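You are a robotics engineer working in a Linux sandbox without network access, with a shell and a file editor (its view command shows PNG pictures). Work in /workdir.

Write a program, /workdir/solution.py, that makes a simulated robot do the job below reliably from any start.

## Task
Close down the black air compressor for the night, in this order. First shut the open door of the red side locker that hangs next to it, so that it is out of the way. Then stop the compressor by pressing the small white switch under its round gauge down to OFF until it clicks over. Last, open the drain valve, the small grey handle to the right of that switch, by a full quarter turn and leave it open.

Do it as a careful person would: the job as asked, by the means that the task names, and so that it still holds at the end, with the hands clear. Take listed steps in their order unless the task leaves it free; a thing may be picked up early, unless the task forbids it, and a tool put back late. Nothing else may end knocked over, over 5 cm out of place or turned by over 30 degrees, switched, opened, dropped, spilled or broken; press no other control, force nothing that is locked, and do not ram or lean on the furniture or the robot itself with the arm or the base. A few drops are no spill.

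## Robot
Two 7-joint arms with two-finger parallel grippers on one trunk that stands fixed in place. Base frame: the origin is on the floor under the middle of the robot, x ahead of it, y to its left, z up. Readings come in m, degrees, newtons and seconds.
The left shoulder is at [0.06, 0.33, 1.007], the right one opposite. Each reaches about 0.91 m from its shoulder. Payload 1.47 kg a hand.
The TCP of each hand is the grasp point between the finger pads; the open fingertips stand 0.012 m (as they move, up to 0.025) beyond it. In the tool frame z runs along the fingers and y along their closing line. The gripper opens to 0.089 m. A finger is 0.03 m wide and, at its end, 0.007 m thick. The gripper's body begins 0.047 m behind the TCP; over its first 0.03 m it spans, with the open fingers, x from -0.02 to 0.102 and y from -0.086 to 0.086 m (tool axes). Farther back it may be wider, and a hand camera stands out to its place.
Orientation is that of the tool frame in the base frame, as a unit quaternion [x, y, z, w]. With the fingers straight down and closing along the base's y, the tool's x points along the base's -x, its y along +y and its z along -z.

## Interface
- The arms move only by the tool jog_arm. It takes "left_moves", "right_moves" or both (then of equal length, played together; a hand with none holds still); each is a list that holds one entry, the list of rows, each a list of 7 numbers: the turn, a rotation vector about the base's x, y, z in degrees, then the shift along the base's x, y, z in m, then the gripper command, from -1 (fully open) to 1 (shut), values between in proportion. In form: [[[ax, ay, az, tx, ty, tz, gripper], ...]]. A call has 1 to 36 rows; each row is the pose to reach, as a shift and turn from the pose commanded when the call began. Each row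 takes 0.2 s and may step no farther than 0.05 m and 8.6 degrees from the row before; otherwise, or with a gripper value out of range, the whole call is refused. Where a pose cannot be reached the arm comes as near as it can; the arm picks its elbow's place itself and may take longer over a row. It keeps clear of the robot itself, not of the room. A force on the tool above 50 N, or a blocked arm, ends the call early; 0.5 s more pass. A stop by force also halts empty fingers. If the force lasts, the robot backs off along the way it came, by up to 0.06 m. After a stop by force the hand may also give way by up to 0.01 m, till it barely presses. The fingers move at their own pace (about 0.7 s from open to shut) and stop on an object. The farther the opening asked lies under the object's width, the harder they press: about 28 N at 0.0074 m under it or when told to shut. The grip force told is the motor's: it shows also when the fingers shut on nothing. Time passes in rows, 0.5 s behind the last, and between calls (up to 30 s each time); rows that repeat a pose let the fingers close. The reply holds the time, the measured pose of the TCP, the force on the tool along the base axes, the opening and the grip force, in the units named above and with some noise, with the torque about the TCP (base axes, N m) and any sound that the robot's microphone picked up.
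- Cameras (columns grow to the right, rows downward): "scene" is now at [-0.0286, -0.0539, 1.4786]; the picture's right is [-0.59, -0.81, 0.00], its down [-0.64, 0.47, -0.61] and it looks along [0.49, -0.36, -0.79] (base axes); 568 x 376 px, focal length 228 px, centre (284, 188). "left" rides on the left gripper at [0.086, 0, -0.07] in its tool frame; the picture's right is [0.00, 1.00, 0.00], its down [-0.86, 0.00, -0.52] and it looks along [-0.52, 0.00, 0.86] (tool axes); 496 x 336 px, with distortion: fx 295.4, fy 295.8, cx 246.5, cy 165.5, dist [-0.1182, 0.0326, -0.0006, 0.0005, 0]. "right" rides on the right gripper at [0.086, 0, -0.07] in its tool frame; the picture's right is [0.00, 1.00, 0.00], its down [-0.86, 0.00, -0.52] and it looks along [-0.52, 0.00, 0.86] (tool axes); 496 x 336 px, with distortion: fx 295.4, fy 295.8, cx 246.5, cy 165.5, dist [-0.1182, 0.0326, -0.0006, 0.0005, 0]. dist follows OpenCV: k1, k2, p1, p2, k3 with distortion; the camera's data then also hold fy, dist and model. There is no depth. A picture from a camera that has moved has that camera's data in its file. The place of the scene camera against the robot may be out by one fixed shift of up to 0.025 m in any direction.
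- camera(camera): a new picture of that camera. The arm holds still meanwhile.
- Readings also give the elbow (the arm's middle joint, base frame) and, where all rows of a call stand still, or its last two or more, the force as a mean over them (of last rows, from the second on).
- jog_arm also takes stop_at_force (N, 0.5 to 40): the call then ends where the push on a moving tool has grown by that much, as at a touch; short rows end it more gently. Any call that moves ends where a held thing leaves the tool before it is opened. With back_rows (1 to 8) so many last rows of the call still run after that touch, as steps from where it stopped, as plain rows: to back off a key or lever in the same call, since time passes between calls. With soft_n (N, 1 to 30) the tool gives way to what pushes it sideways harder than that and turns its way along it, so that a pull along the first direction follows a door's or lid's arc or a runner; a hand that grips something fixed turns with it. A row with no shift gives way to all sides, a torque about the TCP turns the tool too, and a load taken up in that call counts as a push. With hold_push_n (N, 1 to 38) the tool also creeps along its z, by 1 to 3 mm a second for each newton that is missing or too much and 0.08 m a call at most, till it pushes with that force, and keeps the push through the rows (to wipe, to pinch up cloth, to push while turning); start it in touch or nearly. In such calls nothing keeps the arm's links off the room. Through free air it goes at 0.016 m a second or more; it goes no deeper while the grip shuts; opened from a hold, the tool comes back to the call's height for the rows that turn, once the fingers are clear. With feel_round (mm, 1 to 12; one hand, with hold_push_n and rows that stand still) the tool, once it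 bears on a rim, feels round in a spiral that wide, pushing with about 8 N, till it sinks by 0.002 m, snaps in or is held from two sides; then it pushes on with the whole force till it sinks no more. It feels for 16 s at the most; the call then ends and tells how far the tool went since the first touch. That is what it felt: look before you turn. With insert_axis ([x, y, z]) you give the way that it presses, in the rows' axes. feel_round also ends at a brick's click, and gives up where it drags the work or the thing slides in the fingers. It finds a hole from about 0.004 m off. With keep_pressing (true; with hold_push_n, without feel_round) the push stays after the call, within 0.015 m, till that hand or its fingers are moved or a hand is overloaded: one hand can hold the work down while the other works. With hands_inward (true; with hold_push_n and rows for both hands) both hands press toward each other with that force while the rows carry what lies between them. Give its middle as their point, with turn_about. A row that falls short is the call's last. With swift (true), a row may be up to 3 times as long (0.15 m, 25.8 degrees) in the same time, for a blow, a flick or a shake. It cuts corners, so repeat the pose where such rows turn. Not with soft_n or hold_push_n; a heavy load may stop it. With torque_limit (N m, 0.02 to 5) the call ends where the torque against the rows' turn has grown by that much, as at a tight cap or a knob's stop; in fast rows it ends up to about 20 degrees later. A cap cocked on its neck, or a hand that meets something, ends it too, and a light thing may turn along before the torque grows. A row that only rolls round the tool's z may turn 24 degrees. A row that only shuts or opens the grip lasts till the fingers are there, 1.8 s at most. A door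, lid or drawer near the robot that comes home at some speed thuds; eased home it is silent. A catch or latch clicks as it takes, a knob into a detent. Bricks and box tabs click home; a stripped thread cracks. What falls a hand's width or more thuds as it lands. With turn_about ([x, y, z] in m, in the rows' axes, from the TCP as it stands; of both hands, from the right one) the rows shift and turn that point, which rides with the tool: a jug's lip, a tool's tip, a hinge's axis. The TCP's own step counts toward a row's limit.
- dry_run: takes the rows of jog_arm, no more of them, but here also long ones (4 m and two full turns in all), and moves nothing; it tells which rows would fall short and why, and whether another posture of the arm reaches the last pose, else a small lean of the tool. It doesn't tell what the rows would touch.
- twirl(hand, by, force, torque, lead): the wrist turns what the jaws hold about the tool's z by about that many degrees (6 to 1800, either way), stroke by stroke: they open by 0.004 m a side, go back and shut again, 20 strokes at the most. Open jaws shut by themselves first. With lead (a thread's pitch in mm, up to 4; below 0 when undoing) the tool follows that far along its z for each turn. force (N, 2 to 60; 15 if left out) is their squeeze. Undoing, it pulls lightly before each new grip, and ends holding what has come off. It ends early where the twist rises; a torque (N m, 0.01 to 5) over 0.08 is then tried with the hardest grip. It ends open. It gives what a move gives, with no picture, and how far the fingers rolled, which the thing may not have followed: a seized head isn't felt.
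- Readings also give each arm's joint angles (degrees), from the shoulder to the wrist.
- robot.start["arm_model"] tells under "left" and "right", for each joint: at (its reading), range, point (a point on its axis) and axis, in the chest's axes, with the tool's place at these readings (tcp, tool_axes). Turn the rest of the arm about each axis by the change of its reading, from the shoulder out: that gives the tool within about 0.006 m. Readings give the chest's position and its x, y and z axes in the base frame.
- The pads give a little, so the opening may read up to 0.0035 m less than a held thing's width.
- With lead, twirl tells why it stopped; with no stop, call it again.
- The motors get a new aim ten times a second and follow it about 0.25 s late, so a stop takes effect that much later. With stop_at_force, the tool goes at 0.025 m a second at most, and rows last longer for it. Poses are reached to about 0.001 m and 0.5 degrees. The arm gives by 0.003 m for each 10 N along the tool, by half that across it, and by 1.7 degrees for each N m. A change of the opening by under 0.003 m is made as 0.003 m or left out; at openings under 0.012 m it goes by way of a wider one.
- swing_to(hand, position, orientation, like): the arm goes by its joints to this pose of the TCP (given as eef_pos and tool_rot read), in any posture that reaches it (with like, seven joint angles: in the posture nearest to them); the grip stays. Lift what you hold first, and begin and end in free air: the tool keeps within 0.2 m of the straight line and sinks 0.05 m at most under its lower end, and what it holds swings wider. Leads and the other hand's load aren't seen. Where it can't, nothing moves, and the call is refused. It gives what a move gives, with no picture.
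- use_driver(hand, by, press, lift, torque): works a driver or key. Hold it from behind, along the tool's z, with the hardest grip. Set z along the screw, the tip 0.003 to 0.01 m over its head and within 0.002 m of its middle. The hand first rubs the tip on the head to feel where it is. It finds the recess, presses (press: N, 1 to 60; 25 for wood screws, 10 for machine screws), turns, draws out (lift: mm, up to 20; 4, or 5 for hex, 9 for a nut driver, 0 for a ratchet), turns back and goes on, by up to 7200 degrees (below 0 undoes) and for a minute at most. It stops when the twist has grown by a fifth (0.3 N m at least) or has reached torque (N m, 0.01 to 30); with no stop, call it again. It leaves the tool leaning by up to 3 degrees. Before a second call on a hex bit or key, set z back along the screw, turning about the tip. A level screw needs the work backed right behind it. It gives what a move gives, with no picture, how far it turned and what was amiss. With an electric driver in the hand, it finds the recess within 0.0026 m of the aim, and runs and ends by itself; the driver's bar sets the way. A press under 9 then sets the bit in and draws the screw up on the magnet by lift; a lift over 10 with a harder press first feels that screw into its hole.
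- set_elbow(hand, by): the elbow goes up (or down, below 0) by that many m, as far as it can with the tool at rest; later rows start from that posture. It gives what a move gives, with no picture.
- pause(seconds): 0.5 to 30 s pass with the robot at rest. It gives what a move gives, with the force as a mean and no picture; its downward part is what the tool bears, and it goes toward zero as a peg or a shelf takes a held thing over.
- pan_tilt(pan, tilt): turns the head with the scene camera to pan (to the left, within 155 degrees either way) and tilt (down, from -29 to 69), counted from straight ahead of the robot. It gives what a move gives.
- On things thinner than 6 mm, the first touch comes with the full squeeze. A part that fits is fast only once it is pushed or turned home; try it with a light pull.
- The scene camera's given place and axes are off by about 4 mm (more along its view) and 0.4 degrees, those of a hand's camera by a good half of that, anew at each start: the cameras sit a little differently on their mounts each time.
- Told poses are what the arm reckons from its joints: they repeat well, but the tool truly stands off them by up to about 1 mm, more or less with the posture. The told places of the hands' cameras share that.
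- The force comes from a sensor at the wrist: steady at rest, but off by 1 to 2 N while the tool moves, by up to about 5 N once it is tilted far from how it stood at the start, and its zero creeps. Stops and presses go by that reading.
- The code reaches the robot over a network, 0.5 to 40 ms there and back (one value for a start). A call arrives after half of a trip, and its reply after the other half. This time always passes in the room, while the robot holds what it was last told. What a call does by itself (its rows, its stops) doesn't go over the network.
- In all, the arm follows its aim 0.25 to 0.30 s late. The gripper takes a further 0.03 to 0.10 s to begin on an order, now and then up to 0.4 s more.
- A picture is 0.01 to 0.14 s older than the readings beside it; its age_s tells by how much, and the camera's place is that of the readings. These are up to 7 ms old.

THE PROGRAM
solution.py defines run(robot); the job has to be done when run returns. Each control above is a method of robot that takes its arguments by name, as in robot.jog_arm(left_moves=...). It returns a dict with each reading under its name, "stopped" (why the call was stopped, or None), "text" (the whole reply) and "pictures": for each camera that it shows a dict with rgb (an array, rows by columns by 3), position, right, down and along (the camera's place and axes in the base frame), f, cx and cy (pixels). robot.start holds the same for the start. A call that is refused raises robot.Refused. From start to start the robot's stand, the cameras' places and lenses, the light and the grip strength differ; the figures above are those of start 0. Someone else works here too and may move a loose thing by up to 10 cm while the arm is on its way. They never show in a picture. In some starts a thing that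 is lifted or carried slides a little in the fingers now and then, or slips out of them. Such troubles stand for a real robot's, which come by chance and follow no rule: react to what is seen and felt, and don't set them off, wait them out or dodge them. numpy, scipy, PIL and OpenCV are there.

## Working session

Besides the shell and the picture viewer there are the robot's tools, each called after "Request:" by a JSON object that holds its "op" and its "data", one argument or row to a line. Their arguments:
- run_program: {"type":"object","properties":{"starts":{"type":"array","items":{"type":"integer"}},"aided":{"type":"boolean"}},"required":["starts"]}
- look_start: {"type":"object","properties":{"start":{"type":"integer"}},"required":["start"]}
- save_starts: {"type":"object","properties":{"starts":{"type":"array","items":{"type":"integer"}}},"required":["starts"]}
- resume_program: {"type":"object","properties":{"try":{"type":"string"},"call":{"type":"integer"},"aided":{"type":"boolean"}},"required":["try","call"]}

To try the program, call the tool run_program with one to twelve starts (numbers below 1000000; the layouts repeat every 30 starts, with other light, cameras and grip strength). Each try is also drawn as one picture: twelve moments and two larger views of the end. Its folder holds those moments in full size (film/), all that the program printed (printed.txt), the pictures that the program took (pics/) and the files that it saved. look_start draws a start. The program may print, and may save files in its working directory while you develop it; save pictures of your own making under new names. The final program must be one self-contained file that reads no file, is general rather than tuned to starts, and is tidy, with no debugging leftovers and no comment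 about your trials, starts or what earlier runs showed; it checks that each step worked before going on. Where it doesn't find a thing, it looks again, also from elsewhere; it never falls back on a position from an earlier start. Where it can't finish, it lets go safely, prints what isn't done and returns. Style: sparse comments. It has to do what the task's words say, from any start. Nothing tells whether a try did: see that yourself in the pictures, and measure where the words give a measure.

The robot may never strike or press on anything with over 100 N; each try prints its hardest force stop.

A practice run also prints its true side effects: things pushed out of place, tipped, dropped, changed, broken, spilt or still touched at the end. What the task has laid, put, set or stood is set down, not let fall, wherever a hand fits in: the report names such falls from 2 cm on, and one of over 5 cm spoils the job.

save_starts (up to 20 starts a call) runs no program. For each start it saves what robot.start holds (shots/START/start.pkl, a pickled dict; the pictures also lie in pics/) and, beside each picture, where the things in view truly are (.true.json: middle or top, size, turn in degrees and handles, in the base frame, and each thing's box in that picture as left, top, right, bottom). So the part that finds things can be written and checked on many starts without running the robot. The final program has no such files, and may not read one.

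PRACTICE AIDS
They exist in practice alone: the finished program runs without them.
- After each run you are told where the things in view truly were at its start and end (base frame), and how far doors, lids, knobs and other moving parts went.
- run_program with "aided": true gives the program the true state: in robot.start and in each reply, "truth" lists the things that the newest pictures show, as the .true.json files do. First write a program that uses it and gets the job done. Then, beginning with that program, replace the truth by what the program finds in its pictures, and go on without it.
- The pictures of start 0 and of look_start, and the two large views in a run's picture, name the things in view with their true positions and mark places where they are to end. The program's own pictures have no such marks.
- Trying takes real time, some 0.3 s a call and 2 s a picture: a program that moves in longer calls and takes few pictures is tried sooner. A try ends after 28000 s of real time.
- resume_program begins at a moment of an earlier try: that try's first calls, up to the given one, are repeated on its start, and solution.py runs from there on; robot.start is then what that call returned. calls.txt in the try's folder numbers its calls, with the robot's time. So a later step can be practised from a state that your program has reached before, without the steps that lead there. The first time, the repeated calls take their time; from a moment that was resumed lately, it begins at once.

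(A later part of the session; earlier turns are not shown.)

Request:
{"op": "run_program", "data": {
  "starts": [1020,1023,1021,1029,1026,1022,1032,1035,1024,1038,1037,1040]
}}

```text
start 1020: the program ran to its end; ended at 116 s after 78 calls; force stops 0; side effects: none; picture: runs/023_start1020/film.png
truly, at the start (base frame, m): side locker door middle [0.562, -0.319, 0.7], turned to 40.0 degrees (shut 0.0, open 100.0); compressor switch middle [0.377, -0.596, 0.653], turned to 25.0 degrees (shut -25.0, open 25.0); drain valve middle [0.317, -0.649, 0.65], turned to -0.0 degrees (shut 0.0, open 90.0); pressure needle middle [0.38, -0.606, 0.787], turned to -107.3 degrees (shut -135.0, open 135.0)
truly, at the end (base frame, m): side locker door middle [0.655, -0.369, 0.7], turned to -0.0 degrees (shut 0.0, open 100.0); compressor switch middle [0.377, -0.596, 0.637], turned to -24.9 degrees (shut -25.0, open 25.0); drain valve middle [0.31, -0.656, 0.66], turned to 90.0 degrees (shut 0.0, open 90.0); pressure needle middle [0.379, -0.606, 0.793], turned to -70.9 degrees (shut -135.0, open 135.0)
truly, parts that move: side locker door turns from 0 (shut) to 100 (open) degrees: 40 at the start, -0 to 40 on the way, -0 at the end; compressor switch turns from -25 (shut) to 25 (open) degrees: 25 at the start, -24.9 to 25 on the way, -24.9 at the end; drain valve turns from 0 (shut) to 90 (open) degrees: -0 at the start, -0 to 90 on the way, 90 at the end; pressure needle turns from -135 (shut) to 135 (open) degrees: -107.3 at the start, -107.3 to 108.4 on the way, -70.9 at the end
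The door is shut, the switch is OFF and the drain valve is open.

start 1023: the program ran to its end; ended at 137 s after 96 calls; force stops 0; side effects: none; picture: runs/023_start1023/film.png
truly, at the start (base frame, m): side locker door middle [0.319, 0.562, 0.7], turned to 40.0 degrees (shut 0.0, open 100.0); compressor switch middle [0.596, 0.377, 0.653], turned to 25.0 degrees (shut -25.0, open 25.0); drain valve middle [0.649, 0.317, 0.65], turned to -0.0 degrees (shut 0.0, open 90.0); top tool chest drawer middle [0.081, 1.142, 0.975], slid to 0.0 (shut 0.0, open 0.302); second tool chest drawer middle [0.08, 1.141, 0.919], slid to 0.0 (shut 0.0, open 0.302); pressure needle middle [0.606, 0.38, 0.788], turned to -99.4 degrees (shut -135.0, open 135.0); third tool chest drawer middle [0.077, 1.138, 0.857], slid to 0.0 (shut 0.0, open 0.302)
truly, at the end (base frame, m): side locker door middle [0.369, 0.655, 0.7], turned to -0.0 degrees (shut 0.0, open 100.0); compressor switch middle [0.596, 0.377, 0.637], turned to -24.9 degrees (shut -25.0, open 25.0); drain valve middle [0.656, 0.31, 0.66], turned to 90.0 degrees (shut 0.0, open 90.0); pressure needle middle [0.606, 0.379, 0.794], turned to -66.1 degrees (shut -135.0, open 135.0)
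truly, parts that move: side locker door turns from 0 (shut) to 100 (open) degrees: 40 at the start, -0 to 40 on the way, -0 at the end; compressor switch turns from -25 (shut) to 25 (open) degrees: 25 at the start, -24.9 to 25 on the way, -24.9 at the end; drain valve turns from 0 (shut) to 90 (open) degrees: -0 at the start, -0 to 90 on the way, 90 at the end; top tool chest drawer slides from 0 (shut) to 302 (open) mm: 0 at the start, 0 to 0 on the way, 0 at the end; second tool chest drawer slides from 0 (shut) to 302 (open) mm: 0 at the start, 0 to 0 on the way, 0 at the end; pressure needle turns from -135 (shut) to 135 (open) degrees: -99.4 at the start, -99.4 to 108.4 on the way, -66.1 at the end; third tool chest drawer slides from 0 (shut) to 302 (open) mm: 0 at the start, 0 to 0 on the way, 0 at the end
The door is shut, the switch is OFF and the drain valve is open.

start 1021: the program ran to its end; ended at 117 s after 75 calls; force stops 0; side effects: none; picture: runs/023_start1021/film.png
truly, at the start (base frame, m): side locker door middle [0.623, 0.121, 0.7], turned to 40.0 degrees (shut 0.0, open 100.0); compressor switch middle [0.688, -0.205, 0.653], turned to 25.0 degrees (shut -25.0, open 25.0); drain valve middle [0.683, -0.285, 0.65], turned to -0.0 degrees (shut 0.0, open 90.0); pressure needle middle [0.697, -0.21, 0.787], turned to -106.7 degrees (shut -135.0, open 135.0)
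truly, at the end (base frame, m): side locker door middle [0.724, 0.152, 0.7], turned to -0.0 degrees (shut 0.0, open 100.0); compressor switch middle [0.688, -0.205, 0.637], turned to -25.0 degrees (shut -25.0, open 25.0); drain valve middle [0.683, -0.295, 0.66], turned to 90.0 degrees (shut 0.0, open 90.0); pressure needle middle [0.697, -0.21, 0.793], turned to -70.7 degrees (shut -135.0, open 135.0)
truly, parts that move: side locker door turns from 0 (shut) to 100 (open) degrees: 40 at the start, -0 to 40 on the way, -0 at the end; compressor switch turns from -25 (shut) to 25 (open) degrees: 25 at the start, -25 to 25 on the way, -25 at the end; drain valve turns from 0 (shut) to 90 (open) degrees: -0 at the start, -0 to 90 on the way, 90 at the end; pressure needle turns from -135 (shut) to 135 (open) degrees: -106.7 at the start, -106.7 to 108.4 on the way, -70.7 at the end; top tool chest drawer slides from 0 (shut) to 302 (open) mm: 0 at the start, 0 to 0 on the way, 0 at the end; second tool chest drawer slides from 0 (shut) to 302 (open) mm: 0 at the start, 0 to 0 on the way, 0 at the end
The door is shut, the switch is OFF and the drain valve is open.

start 1029: the program ran to its end; ended at 120 s after 80 calls; force stops 0; side effects: none; picture: runs/023_start1029/film.png
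truly, at the start (base frame, m): side locker door middle [0.562, -0.319, 0.7], turned to 40.0 degrees (shut 0.0, open 100.0); compressor switch middle [0.377, -0.596, 0.653], turned to 25.0 degrees (shut -25.0, open 25.0); drain valve middle [0.317, -0.649, 0.65], turned to -0.0 degrees (shut 0.0, open 90.0); pressure needle middle [0.38, -0.606, 0.787], turned to -107.2 degrees (shut -135.0, open 135.0)
truly, at the end (base frame, m): side locker door middle [0.655, -0.369, 0.7], turned to -0.0 degrees (shut 0.0, open 100.0); compressor switch middle [0.377, -0.596, 0.637], turned to -25.0 degrees (shut -25.0, open 25.0); drain valve middle [0.31, -0.656, 0.66], turned to 90.0 degrees (shut 0.0, open 90.0)
truly, parts that move: side locker door turns from 0 (shut) to 100 (open) degrees: 40 at the start, -0 to 40 on the way, -0 at the end; compressor switch turns from -25 (shut) to 25 (open) degrees: 25 at the start, -25 to 25 on the way, -25 at the end; drain valve turns from 0 (shut) to 90 (open) degrees: -0 at the start, -0 to 90 on the way, 90 at the end; pressure needle turns from -135 (shut) to 135 (open) degrees: -107.2 at the start, -107.2 to 108.4 on the way, 108.4 at the end
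The door is shut, the switch is OFF and the drain valve is open.

start 1026: the program ran to its end; ended at 134 s after 95 calls; force stops 0; side effects: none; picture: runs/023_start1026/film.png
truly, at the start (base frame, m): side locker door middle [0.319, 0.562, 0.7], turned to 40.0 degrees (shut 0.0, open 100.0); compressor switch middle [0.596, 0.377, 0.653], turned to 25.0 degrees (shut -25.0, open 25.0); drain valve middle [0.649, 0.317, 0.65], turned to -0.0 degrees (shut 0.0, open 90.0); pressure needle middle [0.605, 0.38, 0.788], turned to -99.5 degrees (shut -135.0, open 135.0); top tool chest drawer middle [0.08, 1.142, 0.975], slid to 0.0 (shut 0.0, open 0.302); second tool chest drawer middle [0.08, 1.141, 0.919], slid to 0.0 (shut 0.0, open 0.302)
truly, at the end (base frame, m): side locker door middle [0.369, 0.655, 0.7], turned to -0.0 degrees (shut 0.0, open 100.0); compressor switch middle [0.596, 0.377, 0.637], turned to -25.0 degrees (shut -25.0, open 25.0); drain valve middle [0.656, 0.31, 0.66], turned to 90.0 degrees (shut 0.0, open 90.0); pressure needle middle [0.606, 0.379, 0.794], turned to -68.6 degrees (shut -135.0, open 135.0)
truly, parts that move: side locker door turns from 0 (shut) to 100 (open) degrees: 40 at the start, -0 to 40 on the way, -0 at the end; compressor switch turns from -25 (shut) to 25 (open) degrees: 25 at the start, -25 to 25 on the way, -25 at the end; drain valve turns from 0 (shut) to 90 (open) degrees: -0 at the start, -0 to 90 on the way, 90 at the end; pressure needle turns from -135 (shut) to 135 (open) degrees: -99.5 at the start, -99.5 to 108.4 on the way, -68.6 at the end; top tool chest drawer slides from 0 (shut) to 302 (open) mm: 0 at the start, 0 to 0 on the way, 0 at the end; second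 tool chest drawer slides from 0 (shut) to 302 (open) mm: 0 at the start, 0 to 0 on the way, 0 at the end
The door is shut, the switch is OFF and the drain valve is open.

start 1022: the program ran to its end; ended at 128 s after 80 calls; force stops 0; side effects: none; picture: runs/023_start1022/film.png
truly, at the start (base frame, m): side locker door middle [0.673, 0.122, 0.7], turned to 40.0 degrees (shut 0.0, open 100.0); compressor switch middle [0.738, -0.205, 0.653], turned to 25.0 degrees (shut -25.0, open 25.0); drain valve middle [0.733, -0.285, 0.65], turned to -0.0 degrees (shut 0.0, open 90.0); pressure needle middle [0.747, -0.21, 0.787], turned to -106.6 degrees (shut -135.0, open 135.0)
truly, at the end (base frame, m): side locker door middle [0.774, 0.152, 0.7], turned to -0.0 degrees (shut 0.0, open 100.0); compressor switch middle [0.738, -0.205, 0.637], turned to -25.0 degrees (shut -25.0, open 25.0); drain valve middle [0.733, -0.295, 0.66], turned to 90.0 degrees (shut 0.0, open 90.0); pressure needle middle [0.747, -0.21, 0.792], turned to -78.1 degrees (shut -135.0, open 135.0)
truly, parts that move: side locker door turns from 0 (shut) to 100 (open) degrees: 40 at the start, -0 to 40 on the way, -0 at the end; compressor switch turns from -25 (shut) to 25 (open) degrees: 25 at the start, -25 to 25 on the way, -25 at the end; drain valve turns from 0 (shut) to 90 (open) degrees: -0 at the start, -0 to 90 on the way, 90 at the end; pressure needle turns from -135 (shut) to 135 (open) degrees: -106.6 at the start, -106.6 to 108.4 on the way, -78.1 at the end
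The door is shut, the switch is OFF and the drain valve is open.

start 1032: the program ran to its end; ended at 120 s after 80 calls; force stops 0; side effects: none; picture: runs/023_start1032/film.png
truly, at the start (base frame, m): side locker door middle [0.562, -0.319, 0.7], turned to 40.0 degrees (shut 0.0, open 100.0); compressor switch middle [0.377, -0.596, 0.653], turned to 25.0 degrees (shut -25.0, open 25.0); pressure needle middle [0.38, -0.606, 0.787], turned to -107.2 degrees (shut -135.0, open 135.0)
truly, at the end (base frame, m): side locker door middle [0.655, -0.369, 0.7], turned to -0.0 degrees (shut 0.0, open 100.0); compressor switch middle [0.377, -0.596, 0.637], turned to -25.0 degrees (shut -25.0, open 25.0); drain valve middle [0.31, -0.656, 0.66], turned to 90.0 degrees (shut 0.0, open 90.0)
truly, parts that move: side locker door turns from 0 (shut) to 100 (open) degrees: 40 at the start, -0 to 40 on the way, -0 at the end; compressor switch turns from -25 (shut) to 25 (open) degrees: 25 at the start, -25 to 25 on the way, -25 at the end; pressure needle turns from -135 (shut) to 135 (open) degrees: -107.2 at the start, -107.2 to 108.4 on the way, 108.4 at the end; drain valve turns from 0 (shut) to 90 (open) degrees: -0 at the start, -0 to 90 on the way, 90 at the end
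The door is shut, the switch is OFF and the drain valve is open.

start 1035: the program ran to its end; ended at 136 s after 96 calls; force stops 0; side effects: none; picture: runs/023_start1035/film.png
truly, at the start (base frame, m): side locker door middle [0.319, 0.562, 0.7], turned to 40.0 degrees (shut 0.0, open 100.0); compressor switch middle [0.596, 0.377, 0.653], turned to 25.0 degrees (shut -25.0, open 25.0); drain valve middle [0.649, 0.317, 0.65], turned to -0.0 degrees (shut 0.0, open 90.0); top tool chest drawer middle [0.081, 1.142, 0.975], slid to 0.0 (shut 0.0, open 0.302); second tool chest drawer middle [0.08, 1.141, 0.919], slid to 0.0 (shut 0.0, open 0.302); third tool chest drawer middle [0.077, 1.138, 0.857], slid to 0.0 (shut 0.0, open 0.302); pressure needle middle [0.605, 0.38, 0.789], turned to -96.7 degrees (shut -135.0, open 135.0); fourth tool chest drawer middle [0.075, 1.136, 0.785], slid to 0.0 (shut 0.0, open 0.302)
truly, at the end (base frame, m): side locker door middle [0.369, 0.655, 0.7], turned to -0.0 degrees (shut 0.0, open 100.0); compressor switch middle [0.596, 0.377, 0.637], turned to -24.9 degrees (shut -25.0, open 25.0); drain valve middle [0.656, 0.31, 0.66], turned to 90.0 degrees (shut 0.0, open 90.0); pressure needle middle [0.606, 0.379, 0.794], turned to -65.1 degrees (shut -135.0, open 135.0)
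truly, parts that move: side locker door turns from 0 (shut) to 100 (open) degrees: 40 at the start, -0 to 40 on the way, -0 at the end; compressor switch turns from -25 (shut) to 25 (open) degrees: 25 at the start, -24.9 to 25 on the way, -24.9 at the end; drain valve turns from 0 (shut) to 90 (open) degrees: -0 at the start, -0 to 90 on the way, 90 at the end; top tool chest drawer slides from 0 (shut) to 302 (open) mm: 0 at the start, 0 to 0 on the way, 0 at the end; second tool chest drawer slides from 0 (shut) to 302 (open) mm: 0 at the start, 0 to 0 on the way, 0 at the end; third tool chest drawer slides from 0 (shut) to 302 (open) mm: 0 at the start, 0 to 0 on the way, 0 at the end; pressure needle turns from -135 (shut) to 135 (open) degrees: -96.7 at the start, -96.7 to 108.4 on the way, -65.1 at the end; fourth tool chest drawer slides from 0 (shut) to 302 (open) mm: 0 at the start, 0 to 0 on the way, 0 at the end
The door is shut, the switch is OFF and the drain valve is open.

start 1024: the program ran to its end; ended at 122 s after 77 calls; force stops 0; side effects: none; picture: runs/023_start1024/film.png
truly, at the start (base frame, m): side locker door middle [0.623, 0.121, 0.7], turned to 40.0 degrees (shut 0.0, open 100.0); compressor switch middle [0.688, -0.205, 0.653], turned to 25.0 degrees (shut -25.0, open 25.0); drain valve middle [0.683, -0.285, 0.65], turned to -0.0 degrees (shut 0.0, open 90.0); pressure needle middle [0.697, -0.21, 0.787], turned to -106.3 degrees (shut -135.0, open 135.0)
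truly, at the end (base frame, m): side locker door middle [0.724, 0.152, 0.7], turned to -0.0 degrees (shut 0.0, open 100.0); compressor switch middle [0.688, -0.205, 0.637], turned to -25.0 degrees (shut -25.0, open 25.0); drain valve middle [0.683, -0.295, 0.66], turned to 90.0 degrees (shut 0.0, open 90.0); pressure needle middle [0.697, -0.21, 0.794], turned to -69.9 degrees (shut -135.0, open 135.0)
truly, parts that move: side locker door turns from 0 (shut) to 100 (open) degrees: 40 at the start, -0 to 40 on the way, -0 at the end; compressor switch turns from -25 (shut) to 25 (open) degrees: 25 at the start, -25 to 25 on the way, -25 at the end; drain valve turns from 0 (shut) to 90 (open) degrees: -0 at the start, -0 to 90 on the way, 90 at the end; pressure needle turns from -135 (shut) to 135 (open) degrees: -106.3 at the start, -106.3 to 108.4 on the way, -69.9 at the end; top tool chest drawer slides from 0 (shut) to 302 (open) mm: 0 at the start, 0 to 0 on the way, 0 at the end; second tool chest drawer slides from 0 (shut) to 302 (open) mm: 0 at the start, 0 to 0 on the way, 0 at the end
The door is shut, the switch is OFF and the drain valve is open.

start 1038: the program ran to its end; ended at 118 s after 80 calls; force stops 0; side effects: none; picture: runs/023_start1038/film.png
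truly, at the start (base frame, m): side locker door middle [0.562, -0.319, 0.7], turned to 40.0 degrees (shut 0.0, open 100.0); compressor switch middle [0.377, -0.596, 0.653], turned to 25.0 degrees (shut -25.0, open 25.0); drain valve middle [0.317, -0.649, 0.65], turned to -0.0 degrees (shut 0.0, open 90.0); pressure needle middle [0.38, -0.606, 0.787], turned to -107.1 degrees (shut -135.0, open 135.0)
truly, at the end (base frame, m): side locker door middle [0.655, -0.369, 0.7], turned to -0.0 degrees (shut 0.0, open 100.0); compressor switch middle [0.377, -0.596, 0.637], turned to -24.9 degrees (shut -25.0, open 25.0); drain valve middle [0.31, -0.656, 0.66], turned to 90.0 degrees (shut 0.0, open 90.0); pressure needle middle [0.379, -0.606, 0.794], turned to -69.4 degrees (shut -135.0, open 135.0)
truly, parts that move: side locker door turns from 0 (shut) to 100 (open) degrees: 40 at the start, -0 to 40 on the way, -0 at the end; compressor switch turns from -25 (shut) to 25 (open) degrees: 25 at the start, -24.9 to 25 on the way, -24.9 at the end; drain valve turns from 0 (shut) to 90 (open) degrees: -0 at the start, -0 to 90 on the way, 90 at the end; pressure needle turns from -135 (shut) to 135 (open) degrees: -107.1 at the start, -107.1 to 108.4 on the way, -69.4 at the end
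The door is shut, the switch is OFF and the drain valve is open.

start 1037: the program ran to its end; ended at 124 s after 80 calls; force stops 0; side effects: none; picture: runs/023_start1037/film.png
truly, at the start (base frame, m): side locker door middle [0.673, 0.121, 0.7], turned to 40.0 degrees (shut 0.0, open 100.0); compressor switch middle [0.738, -0.205, 0.653], turned to 25.0 degrees (shut -25.0, open 25.0); drain valve middle [0.733, -0.285, 0.65], turned to -0.0 degrees (shut 0.0, open 90.0)
truly, at the end (base frame, m): side locker door middle [0.774, 0.152, 0.7], turned to -0.0 degrees (shut 0.0, open 100.0); compressor switch middle [0.738, -0.205, 0.637], turned to -25.0 degrees (shut -25.0, open 25.0); drain valve middle [0.733, -0.295, 0.66], turned to 90.0 degrees (shut 0.0, open 90.0); pressure needle middle [0.747, -0.21, 0.793], turned to -75.4 degrees (shut -135.0, open 135.0)
truly, parts that move: side locker door turns from 0 (shut) to 100 (open) degrees: 40 at the start, -0 to 40 on the way, -0 at the end; compressor switch turns from -25 (shut) to 25 (open) degrees: 25 at the start, -25 to 25 on the way, -25 at the end; drain valve turns from 0 (shut) to 90 (open) degrees: -0 at the start, -0 to 90 on the way, 90 at the end; pressure needle turns from -135 (shut) to 135 (open) degrees: -15.3 at the start, -75.4 to 108.4 on the way, -75.4 at the end; top tool chest drawer slides from 0 (shut) to 302 (open) mm: 0 at the start, 0 to 0 on the way, 0 at the end; second tool chest drawer slides from 0 (shut) to 302 (open) mm: 0 at the start, 0 to 0 on the way, 0 at the end; third tool chest drawer slides from 0 (shut) to 302 (open) mm: 0 at the start, 0 to 0 on the way, 0 at the end
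The door is shut, the switch is OFF and the drain valve is open.

start 1040: the program ran to its end; ended at 108 s after 73 calls; force stops 0; side effects: none; picture: runs/023_start1040/film.png
truly, at the start (base frame, m): side locker door middle [0.673, 0.121, 0.7], turned to 40.0 degrees (shut 0.0, open 100.0); compressor switch middle [0.738, -0.205, 0.653], turned to 25.0 degrees (shut -25.0, open 25.0); drain valve middle [0.733, -0.285, 0.65], turned to -0.0 degrees (shut 0.0, open 90.0); pressure needle middle [0.747, -0.21, 0.787], turned to -106.6 degrees (shut -135.0, open 135.0)
truly, at the end (base frame, m): side locker door middle [0.774, 0.152, 0.7], turned to -0.0 degrees (shut 0.0, open 100.0); compressor switch middle [0.738, -0.205, 0.637], turned to -24.9 degrees (shut -25.0, open 25.0); drain valve middle [0.733, -0.295, 0.66], turned to 90.0 degrees (shut 0.0, open 90.0); pressure needle middle [0.747, -0.21, 0.793], turned to -71.5 degrees (shut -135.0, open 135.0)
truly, parts that move: side locker door turns from 0 (shut) to 100 (open) degrees: 40 at the start, -0 to 40 on the way, -0 at the end; compressor switch turns from -25 (shut) to 25 (open) degrees: 25 at the start, -24.9 to 25 on the way, -24.9 at the end; drain valve turns from 0 (shut) to 90 (open) degrees: -0 at the start, -0 to 90 on the way, 90 at the end; pressure needle turns from -135 (shut) to 135 (open) degrees: -106.6 at the start, -106.6 to 102.2 on the way, -71.5 at the end
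The door is shut, the switch is OFF and the drain valve is open.
```

View /workdir/runs/023_start1029/film.png

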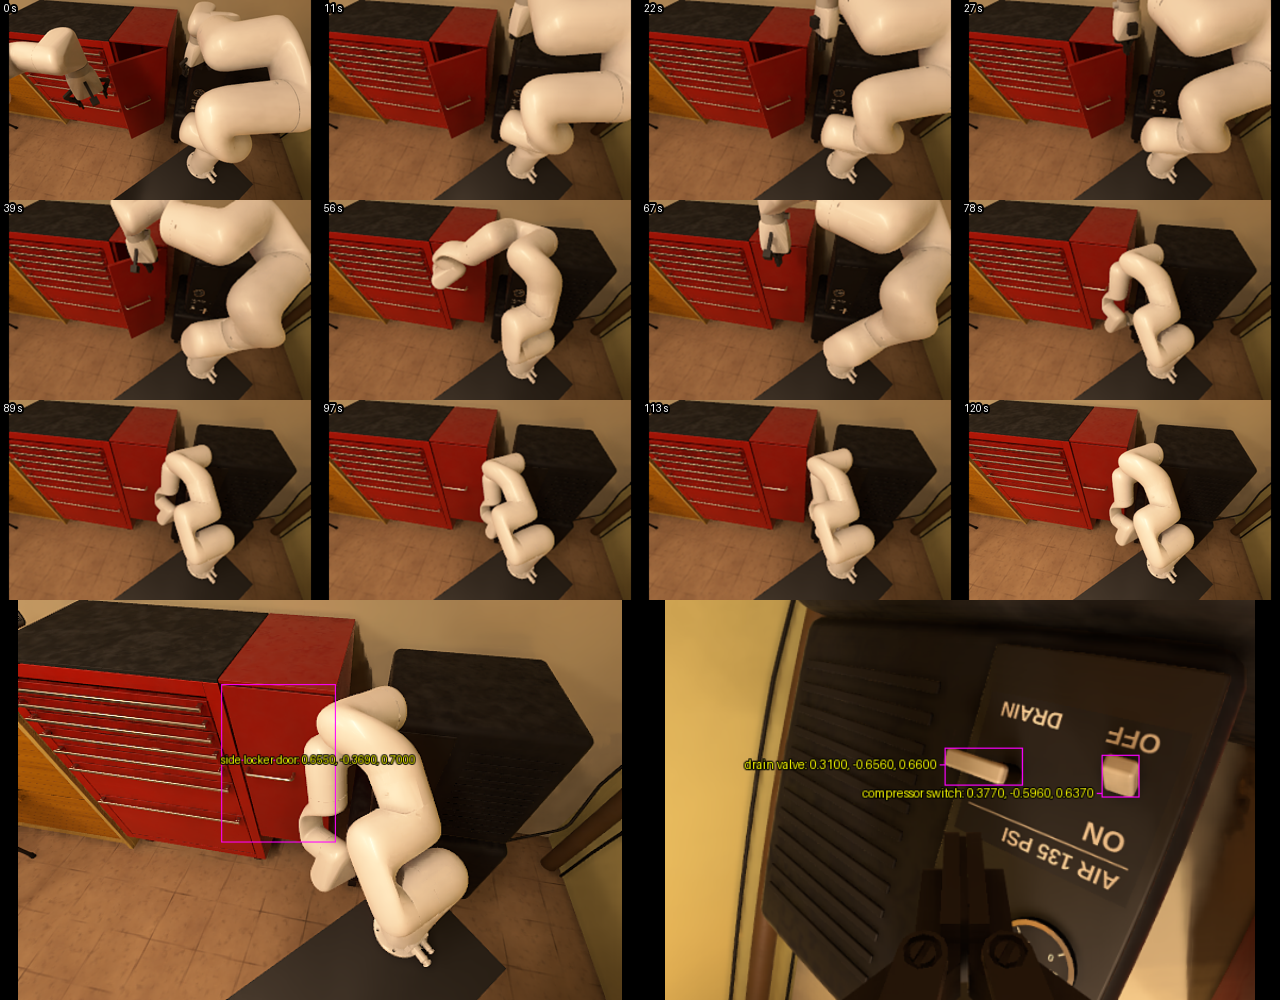

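```bash
cd /workdir; ls runs/023_start1029 runs/023_start1029/pics runs/023_start1029/film; tail -25 runs/023_start1029/calls.txt | cut -c1-200
```

```text
runs/023_start1029:
calls.txt
film
film.png
pics
printed.txt
solution.py

runs/023_start1029/film:
00_0s.png
01_11s.png
02_22s.png
03_27s.png
04_39s.png
05_56s.png
06_67s.png
07_78s.png
08_89s.png
09_97s.png
10_113s.png
11_120s.png

runs/023_start1029/pics:
000_left.json
000_left.png
000_right.json
000_right.png
000_scene.json
000_scene.png
036_right.json
036_right.png
060_right.json
060_right.png
072_right.json
072_right.png
074_right.json
074_right.png
082_right.json
082_right.png
084_right.json
084_right.png
095_right.json
095_right.png
097_right.json
097_right.png
56 75.5 s swing_to
57 76.6 s swing_to
58 77.8 s jog_arm
59 77.8 s camera
60 79.4 s jog_arm
61 79.4 s camera
62 81.3 s jog_arm
63 84.3 s jog_arm
64 89.5 s jog_arm
65 91.0 s jog_arm
66 92.6 s jog_arm
67 92.6 s camera
68 94.2 s jog_arm
69 94.2 s camera
70 96.9 s jog_arm
71 99.5 s jog_arm
72 107.2 s jog_arm
73 108.0 s jog_arm
74 111.6 s jog_arm
75 112.9 s jog_arm
76 116.1 s jog_arm
77 116.1 s camera
78 117.7 s jog_arm
79 117.8 s camera
80 120.1 s jog_arm
```

Request:
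{"op": "run_program", "data": {
  "starts": [20013,20016,20019,20022,20025,20028,20010,20015,20017,20021,20033,20039]
}}

```text
start 20013: the program ran to its end; ended at 137 s after 96 calls; force stops 0; side effects: none; picture: runs/024_start20013/film.png
truly, at the start (base frame, m): side locker door middle [0.319, 0.562, 0.7], turned to 40.0 degrees (shut 0.0, open 100.0); compressor switch middle [0.596, 0.377, 0.653], turned to 25.0 degrees (shut -25.0, open 25.0); drain valve middle [0.649, 0.317, 0.65], turned to -0.0 degrees (shut 0.0, open 90.0); top tool chest drawer middle [0.081, 1.142, 0.975], slid to 0.0 (shut 0.0, open 0.302); pressure needle middle [0.606, 0.38, 0.788], turned to -99.6 degrees (shut -135.0, open 135.0); second tool chest drawer middle [0.08, 1.141, 0.919], slid to 0.0 (shut 0.0, open 0.302)
truly, at the end (base frame, m): side locker door middle [0.369, 0.655, 0.7], turned to -0.0 degrees (shut 0.0, open 100.0); compressor switch middle [0.596, 0.377, 0.637], turned to -24.9 degrees (shut -25.0, open 25.0); drain valve middle [0.656, 0.31, 0.66], turned to 90.0 degrees (shut 0.0, open 90.0); pressure needle middle [0.606, 0.379, 0.794], turned to -68.7 degrees (shut -135.0, open 135.0)
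truly, parts that move: side locker door turns from 0 (shut) to 100 (open) degrees: 40 at the start, -0 to 40 on the way, -0 at the end; compressor switch turns from -25 (shut) to 25 (open) degrees: 25 at the start, -24.9 to 25 on the way, -24.9 at the end; drain valve turns from 0 (shut) to 90 (open) degrees: -0 at the start, -0 to 90 on the way, 90 at the end; top tool chest drawer slides from 0 (shut) to 302 (open) mm: 0 at the start, 0 to 0 on the way, 0 at the end; pressure needle turns from -135 (shut) to 135 (open) degrees: -99.6 at the start, -99.6 to 108.4 on the way, -68.7 at the end; second tool chest drawer slides from 0 (shut) to 302 (open) mm: 0 at the start, 0 to 0 on the way, 0 at the end
The door is shut, the switch is OFF and the drain valve is open.

start 20016: the program ran to its end; ended at 140 s after 97 calls; force stops 0; side effects: none; picture: runs/024_start20016/film.png
truly, at the start (base frame, m): side locker door middle [0.319, 0.562, 0.7], turned to 40.0 degrees (shut 0.0, open 100.0); compressor switch middle [0.596, 0.377, 0.653], turned to 25.0 degrees (shut -25.0, open 25.0); drain valve middle [0.649, 0.317, 0.65], turned to -0.0 degrees (shut 0.0, open 90.0); top tool chest drawer middle [0.08, 1.142, 0.975], slid to 0.0 (shut 0.0, open 0.302); second tool chest drawer middle [0.08, 1.141, 0.919], slid to 0.0 (shut 0.0, open 0.302); third tool chest drawer middle [0.077, 1.138, 0.857], slid to 0.0 (shut 0.0, open 0.302)
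truly, at the end (base frame, m): side locker door middle [0.369, 0.655, 0.7], turned to -0.0 degrees (shut 0.0, open 100.0); compressor switch middle [0.596, 0.377, 0.637], turned to -25.0 degrees (shut -25.0, open 25.0); drain valve middle [0.656, 0.31, 0.66], turned to 90.0 degrees (shut 0.0, open 90.0); pressure needle middle [0.606, 0.379, 0.794], turned to -65.8 degrees (shut -135.0, open 135.0)
truly, parts that move: side locker door turns from 0 (shut) to 100 (open) degrees: 40 at the start, -0 to 40 on the way, -0 at the end; compressor switch turns from -25 (shut) to 25 (open) degrees: 25 at the start, -25 to 25 on the way, -25 at the end; drain valve turns from 0 (shut) to 90 (open) degrees: -0 at the start, -0 to 90 on the way, 90 at the end; top tool chest drawer slides from 0 (shut) to 302 (open) mm: 0 at the start, 0 to 0 on the way, 0 at the end; second tool chest drawer slides from 0 (shut) to 302 (open) mm: 0 at the start, 0 to 0 on the way, 0 at the end; third tool chest drawer slides from 0 (shut) to 302 (open) mm: 0 at the start, 0 to 0 on the way, 0 at the end; pressure needle turns from -135 (shut) to 135 (open) degrees: 21.7 at the start, -65.8 to 108.4 on the way, -65.8 at the end
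The door is shut, the switch is OFF and the drain valve is open.

start 20019: the program ran to its end; ended at 123 s after 80 calls; force stops 0; side effects: none; picture: runs/024_start20019/film.png
truly, at the start (base frame, m): side locker door middle [0.562, -0.319, 0.7], turned to 40.0 degrees (shut 0.0, open 100.0); compressor switch middle [0.377, -0.596, 0.653], turned to 25.0 degrees (shut -25.0, open 25.0); drain valve middle [0.317, -0.649, 0.65], turned to -0.0 degrees (shut 0.0, open 90.0); pressure needle middle [0.38, -0.606, 0.787], turned to -107.1 degrees (shut -135.0, open 135.0)
truly, at the end (base frame, m): side locker door middle [0.655, -0.369, 0.7], turned to -0.0 degrees (shut 0.0, open 100.0); compressor switch middle [0.377, -0.596, 0.637], turned to -25.0 degrees (shut -25.0, open 25.0); drain valve middle [0.31, -0.656, 0.66], turned to 90.0 degrees (shut 0.0, open 90.0); pressure needle middle [0.379, -0.606, 0.793], turned to -70.9 degrees (shut -135.0, open 135.0)
truly, parts that move: side locker door turns from 0 (shut) to 100 (open) degrees: 40 at the start, -0 to 40 on the way, -0 at the end; compressor switch turns from -25 (shut) to 25 (open) degrees: 25 at the start, -25 to 25 on the way, -25 at the end; drain valve turns from 0 (shut) to 90 (open) degrees: -0 at the start, -0 to 90 on the way, 90 at the end; pressure needle turns from -135 (shut) to 135 (open) degrees: -107.1 at the start, -107.1 to 108.4 on the way, -70.9 at the end
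The door is shut, the switch is OFF and the drain valve is open.

start 20022: the program ran to its end; ended at 120 s after 80 calls; force stops 0; side effects: none; picture: runs/024_start20022/film.png
truly, at the start (base frame, m): side locker door middle [0.562, -0.319, 0.7], turned to 40.0 degrees (shut 0.0, open 100.0); compressor switch middle [0.377, -0.596, 0.653], turned to 25.0 degrees (shut -25.0, open 25.0); drain valve middle [0.317, -0.649, 0.65], turned to -0.0 degrees (shut 0.0, open 90.0); pressure needle middle [0.38, -0.606, 0.787], turned to -107.3 degrees (shut -135.0, open 135.0)
truly, at the end (base frame, m): side locker door middle [0.655, -0.369, 0.7], turned to -0.0 degrees (shut 0.0, open 100.0); compressor switch middle [0.377, -0.596, 0.637], turned to -25.0 degrees (shut -25.0, open 25.0); drain valve middle [0.31, -0.656, 0.66], turned to 90.0 degrees (shut 0.0, open 90.0); pressure needle middle [0.38, -0.606, 0.793], turned to -72.6 degrees (shut -135.0, open 135.0)
truly, parts that move: side locker door turns from 0 (shut) to 100 (open) degrees: 40 at the start, -0 to 40 on the way, -0 at the end; compressor switch turns from -25 (shut) to 25 (open) degrees: 25 at the start, -25 to 25 on the way, -25 at the end; drain valve turns from 0 (shut) to 90 (open) degrees: -0 at the start, -0 to 90 on the way, 90 at the end; pressure needle turns from -135 (shut) to 135 (open) degrees: -107.3 at the start, -107.3 to 108.4 on the way, -72.6 at the end
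The door is shut, the switch is OFF and the drain valve is open.

start 20025: the program ran to its end; ended at 137 s after 96 calls; force stops 0; side effects: none; picture: runs/024_start20025/film.png
truly, at the start (base frame, m): side locker door middle [0.319, 0.562, 0.7], turned to 40.0 degrees (shut 0.0, open 100.0); compressor switch middle [0.596, 0.377, 0.653], turned to 25.0 degrees (shut -25.0, open 25.0); drain valve middle [0.649, 0.317, 0.65], turned to -0.0 degrees (shut 0.0, open 90.0); top tool chest drawer middle [0.081, 1.142, 0.975], slid to 0.0 (shut 0.0, open 0.302); second tool chest drawer middle [0.08, 1.141, 0.919], slid to 0.0 (shut 0.0, open 0.302); third tool chest drawer middle [0.077, 1.138, 0.857], slid to 0.0 (shut 0.0, open 0.302)
truly, at the end (base frame, m): side locker door middle [0.369, 0.655, 0.7], turned to -0.0 degrees (shut 0.0, open 100.0); compressor switch middle [0.596, 0.377, 0.637], turned to -25.0 degrees (shut -25.0, open 25.0); drain valve middle [0.656, 0.31, 0.66], turned to 90.0 degrees (shut 0.0, open 90.0); pressure needle middle [0.606, 0.379, 0.795], turned to -61.8 degrees (shut -135.0, open 135.0)
truly, parts that move: side locker door turns from 0 (shut) to 100 (open) degrees: 40 at the start, -0 to 40 on the way, -0 at the end; compressor switch turns from -25 (shut) to 25 (open) degrees: 25 at the start, -25 to 25 on the way, -25 at the end; drain valve turns from 0 (shut) to 90 (open) degrees: -0 at the start, -0 to 90 on the way, 90 at the end; top tool chest drawer slides from 0 (shut) to 302 (open) mm: 0 at the start, 0 to 0 on the way, 0 at the end; second tool chest drawer slides from 0 (shut) to 302 (open) mm: 0 at the start, 0 to 0 on the way, 0 at the end; third tool chest drawer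 slides from 0 (shut) to 302 (open) mm: 0 at the start, 0 to 0 on the way, 0 at the end; pressure needle turns from -135 (shut) to 135 (open) degrees: 42.7 at the start, -61.8 to 108.4 on the way, -61.8 at the end
The door is shut, the switch is OFF and the drain valve is open.

start 20028: the program ran to its end; ended at 118 s after 79 calls; force stops 0; side effects: none; picture: runs/024_start20028/film.png
truly, at the start (base frame, m): side locker door middle [0.562, -0.319, 0.7], turned to 40.0 degrees (shut 0.0, open 100.0); compressor switch middle [0.377, -0.596, 0.653], turned to 25.0 degrees (shut -25.0, open 25.0); pressure needle middle [0.38, -0.606, 0.787], turned to -107.0 degrees (shut -135.0, open 135.0)
truly, at the end (base frame, m): side locker door middle [0.655, -0.369, 0.7], turned to -0.0 degrees (shut 0.0, open 100.0); compressor switch middle [0.377, -0.596, 0.637], turned to -24.9 degrees (shut -25.0, open 25.0); drain valve middle [0.31, -0.656, 0.66], turned to 90.0 degrees (shut 0.0, open 90.0); pressure needle middle [0.379, -0.606, 0.794], turned to -70.3 degrees (shut -135.0, open 135.0)
truly, parts that move: side locker door turns from 0 (shut) to 100 (open) degrees: 40 at the start, -0 to 40 on the way, -0 at the end; compressor switch turns from -25 (shut) to 25 (open) degrees: 25 at the start, -24.9 to 25 on the way, -24.9 at the end; pressure needle turns from -135 (shut) to 135 (open) degrees: -107 at the start, -107 to 108.4 on the way, -70.3 at the end; drain valve turns from 0 (shut) to 90 (open) degrees: -0 at the start, -0 to 90 on the way, 90 at the end
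The door is shut, the switch is OFF and the drain valve is open.

start 20010: the program ran to its end; ended at 124 s after 80 calls; force stops 0; side effects: none; picture: runs/024_start20010/film.png
truly, at the start (base frame, m): side locker door middle [0.562, -0.319, 0.7], turned to 40.0 degrees (shut 0.0, open 100.0); compressor switch middle [0.377, -0.596, 0.653], turned to 25.0 degrees (shut -25.0, open 25.0); drain valve middle [0.317, -0.649, 0.65], turned to -0.0 degrees (shut 0.0, open 90.0); pressure needle middle [0.38, -0.606, 0.787], turned to -107.2 degrees (shut -135.0, open 135.0)
truly, at the end (base frame, m): side locker door middle [0.655, -0.369, 0.7], turned to -0.0 degrees (shut 0.0, open 100.0); compressor switch middle [0.377, -0.596, 0.637], turned to -25.0 degrees (shut -25.0, open 25.0); drain valve middle [0.31, -0.656, 0.66], turned to 90.0 degrees (shut 0.0, open 90.0)
truly, parts that move: side locker door turns from 0 (shut) to 100 (open) degrees: 40 at the start, -0 to 40 on the way, -0 at the end; compressor switch turns from -25 (shut) to 25 (open) degrees: 25 at the start, -25 to 25 on the way, -25 at the end; drain valve turns from 0 (shut) to 90 (open) degrees: -0 at the start, -0 to 90 on the way, 90 at the end; pressure needle turns from -135 (shut) to 135 (open) degrees: -107.2 at the start, -107.2 to 108.4 on the way, 108.4 at the end
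The door is shut, the switch is OFF and the drain valve is open.

start 20015: the program ran to its end; ended at 116 s after 71 calls; force stops 0; side effects: none; picture: runs/024_start20015/film.png
truly, at the start (base frame, m): side locker door middle [0.673, 0.121, 0.7], turned to 40.0 degrees (shut 0.0, open 100.0); compressor switch middle [0.738, -0.205, 0.653], turned to 25.0 degrees (shut -25.0, open 25.0); drain valve middle [0.733, -0.285, 0.65], turned to -0.0 degrees (shut 0.0, open 90.0); pressure needle middle [0.747, -0.21, 0.787], turned to -106.8 degrees (shut -135.0, open 135.0)
truly, at the end (base frame, m): side locker door middle [0.774, 0.152, 0.7], turned to -0.0 degrees (shut 0.0, open 100.0); compressor switch middle [0.738, -0.205, 0.637], turned to -24.9 degrees (shut -25.0, open 25.0); drain valve middle [0.733, -0.295, 0.66], turned to 90.0 degrees (shut 0.0, open 90.0); pressure needle middle [0.747, -0.211, 0.794], turned to -66.7 degrees (shut -135.0, open 135.0)
truly, parts that move: side locker door turns from 0 (shut) to 100 (open) degrees: 40 at the start, -0 to 40 on the way, -0 at the end; compressor switch turns from -25 (shut) to 25 (open) degrees: 25 at the start, -24.9 to 25 on the way, -24.9 at the end; drain valve turns from 0 (shut) to 90 (open) degrees: -0 at the start, -0 to 90 on the way, 90 at the end; pressure needle turns from -135 (shut) to 135 (open) degrees: -106.8 at the start, -106.8 to 108.4 on the way, -66.7 at the end
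The door is shut, the switch is OFF and the drain valve is open.

start 20017: the program ran to its end; ended at 122 s after 76 calls; force stops 0; side effects: none; picture: runs/024_start20017/film.png
truly, at the start (base frame, m): side locker door middle [0.623, 0.122, 0.7], turned to 40.0 degrees (shut 0.0, open 100.0); compressor switch middle [0.688, -0.205, 0.653], turned to 25.0 degrees (shut -25.0, open 25.0); drain valve middle [0.683, -0.285, 0.65], turned to -0.0 degrees (shut 0.0, open 90.0); pressure needle middle [0.697, -0.21, 0.787], turned to -106.5 degrees (shut -135.0, open 135.0)
truly, at the end (base frame, m): side locker door middle [0.724, 0.152, 0.7], turned to -0.0 degrees (shut 0.0, open 100.0); compressor switch middle [0.688, -0.205, 0.637], turned to -25.0 degrees (shut -25.0, open 25.0); drain valve middle [0.683, -0.295, 0.66], turned to 90.0 degrees (shut 0.0, open 90.0); pressure needle middle [0.697, -0.21, 0.793], turned to -70.8 degrees (shut -135.0, open 135.0)
truly, parts that move: side locker door turns from 0 (shut) to 100 (open) degrees: 40 at the start, -0 to 40 on the way, -0 at the end; compressor switch turns from -25 (shut) to 25 (open) degrees: 25 at the start, -25 to 25 on the way, -25 at the end; drain valve turns from 0 (shut) to 90 (open) degrees: -0 at the start, -0 to 90 on the way, 90 at the end; pressure needle turns from -135 (shut) to 135 (open) degrees: -106.5 at the start, -106.5 to 108.4 on the way, -70.8 at the end; top tool chest drawer slides from 0 (shut) to 302 (open) mm: 0 at the start, 0 to 0 on the way, 0 at the end
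The door is shut, the switch is OFF and the drain valve is open.

start 20021: the program ran to its end; ended at 122 s after 79 calls; force stops 0; side effects: none; picture: runs/024_start20021/film.png
truly, at the start (base frame, m): side locker door middle [0.673, 0.121, 0.7], turned to 40.0 degrees (shut 0.0, open 100.0); compressor switch middle [0.738, -0.205, 0.653], turned to 25.0 degrees (shut -25.0, open 25.0); drain valve middle [0.733, -0.285, 0.65], turned to -0.0 degrees (shut 0.0, open 90.0); pressure needle middle [0.747, -0.21, 0.787], turned to -106.9 degrees (shut -135.0, open 135.0)
truly, at the end (base frame, m): side locker door middle [0.774, 0.152, 0.7], turned to -0.0 degrees (shut 0.0, open 100.0); compressor switch middle [0.738, -0.205, 0.637], turned to -24.9 degrees (shut -25.0, open 25.0); drain valve middle [0.733, -0.295, 0.66], turned to 90.0 degrees (shut 0.0, open 90.0); pressure needle middle [0.747, -0.21, 0.794], turned to -70.4 degrees (shut -135.0, open 135.0)
truly, parts that move: side locker door turns from 0 (shut) to 100 (open) degrees: 40 at the start, -0 to 40 on the way, -0 at the end; compressor switch turns from -25 (shut) to 25 (open) degrees: 25 at the start, -24.9 to 25 on the way, -24.9 at the end; drain valve turns from 0 (shut) to 90 (open) degrees: -0 at the start, -0 to 90 on the way, 90 at the end; pressure needle turns from -135 (shut) to 135 (open) degrees: -106.9 at the start, -106.9 to 108.4 on the way, -70.4 at the end
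The door is shut, the switch is OFF and the drain valve is open.

start 20033: the program ran to its end; ended at 118 s after 76 calls; force stops 0; side effects: none; picture: runs/024_start20033/film.png
truly, at the start (base frame, m): side locker door middle [0.623, 0.121, 0.7], turned to 40.0 degrees (shut 0.0, open 100.0); compressor switch middle [0.688, -0.205, 0.653], turned to 25.0 degrees (shut -25.0, open 25.0); drain valve middle [0.683, -0.285, 0.65], turned to -0.0 degrees (shut 0.0, open 90.0); pressure needle middle [0.697, -0.21, 0.787], turned to -106.5 degrees (shut -135.0, open 135.0)
truly, at the end (base frame, m): side locker door middle [0.724, 0.152, 0.7], turned to -0.0 degrees (shut 0.0, open 100.0); compressor switch middle [0.688, -0.205, 0.637], turned to -25.0 degrees (shut -25.0, open 25.0); drain valve middle [0.683, -0.295, 0.66], turned to 90.0 degrees (shut 0.0, open 90.0); pressure needle middle [0.697, -0.211, 0.794], turned to -68.3 degrees (shut -135.0, open 135.0)
truly, parts that move: side locker door turns from 0 (shut) to 100 (open) degrees: 40 at the start, -0 to 40 on the way, -0 at the end; compressor switch turns from -25 (shut) to 25 (open) degrees: 25 at the start, -25 to 25 on the way, -25 at the end; drain valve turns from 0 (shut) to 90 (open) degrees: -0 at the start, -0 to 90 on the way, 90 at the end; pressure needle turns from -135 (shut) to 135 (open) degrees: -106.5 at the start, -106.5 to 108.4 on the way, -68.3 at the end
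The door is shut, the switch is OFF and the drain valve is open.

start 20039: the program ran to its end; ended at 113 s after 72 calls; force stops 0; side effects: none; picture: runs/024_start20039/film.png
truly, at the start (base frame, m): side locker door middle [0.673, 0.121, 0.7], turned to 40.0 degrees (shut 0.0, open 100.0); compressor switch middle [0.738, -0.205, 0.653], turned to 25.0 degrees (shut -25.0, open 25.0); drain valve middle [0.733, -0.285, 0.65], turned to -0.0 degrees (shut 0.0, open 90.0)
truly, at the end (base frame, m): side locker door middle [0.774, 0.152, 0.7], turned to -0.0 degrees (shut 0.0, open 100.0); compressor switch middle [0.738, -0.205, 0.637], turned to -25.0 degrees (shut -25.0, open 25.0); drain valve middle [0.733, -0.295, 0.66], turned to 90.0 degrees (shut 0.0, open 90.0); pressure needle middle [0.747, -0.211, 0.794], turned to -65.7 degrees (shut -135.0, open 135.0)
truly, parts that move: side locker door turns from 0 (shut) to 100 (open) degrees: 40 at the start, -0 to 40 on the way, -0 at the end; compressor switch turns from -25 (shut) to 25 (open) degrees: 25 at the start, -25 to 25 on the way, -25 at the end; drain valve turns from 0 (shut) to 90 (open) degrees: -0 at the start, -0 to 90 on the way, 90 at the end; pressure needle turns from -135 (shut) to 135 (open) degrees: 77.4 at the start, -65.7 to 108.4 on the way, -65.7 at the end
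The door is shut, the switch is OFF and the drain valve is open.
```

```bash
cd /workdir; md5sum solution.py runs/024_start20039/solution.py runs/023_start1020/solution.py; grep -nE "DBG|open\(|truth|pickle" solution.py; grep -n "#" solution.py; echo; tail -12 runs/022_start168/printed.txt | cut -c1-220
```

```text
68e2e31e0bfe731d2e3d2e1aba1f2f1a  solution.py
68e2e31e0bfe731d2e3d2e1aba1f2f1a  runs/024_start20039/solution.py
68e2e31e0bfe731d2e3d2e1aba1f2f1a  runs/023_start1020/solution.py
13:# Points that fill the shut fingers, pads and backing, in the tool frame.
17:# Balls that cover an upright arm: link, forward, outward and up from the shoulder, radius.
26:# Balls that cover the shut hand, in the tool frame. The last two are the fingers.
35:# The shape of the locker and its tool chest, from the floor under the door's hinge: corners, and whether it is red.
42:# The shape of the compressor's panel, from the switch's pivot.
62:# Geometry
126:# Seeing
281:# Moving
485:# The job

DBG controls [ 0.3877 -0.6024  0.642 ] 25.2 2.2 0.2
FAKE controls miss [ 0.389  -0.6031  0.6429] [23.42  1.41  0.76]
DBG controls [ 0.389  -0.6031  0.6429] 23.4 1.4 0.2
DBG controls [ 0.3883 -0.6026  0.6413] 23.6 1.7 0.75
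FAKE short press
DBG switch 0.02 False None [0.8, -1.2, 2.9]
DBG controls [ 0.3876 -0.6021  0.6414] 24.9 3.1 0.78
DBG switch 0.02 True None [1.0, -1.4, 2.3]
DBG controls [ 0.3881 -0.6023  0.6412] 24.7 2.8 0.79
DBG switch 0.02 True None [0.7, -0.9, 4.7]
DBG controls [ 0.3869 -0.6019  0.6412] 26.3 3.4 0.78
Not done: switch the compressor off, open the drain valve (the switch does not click over).
```

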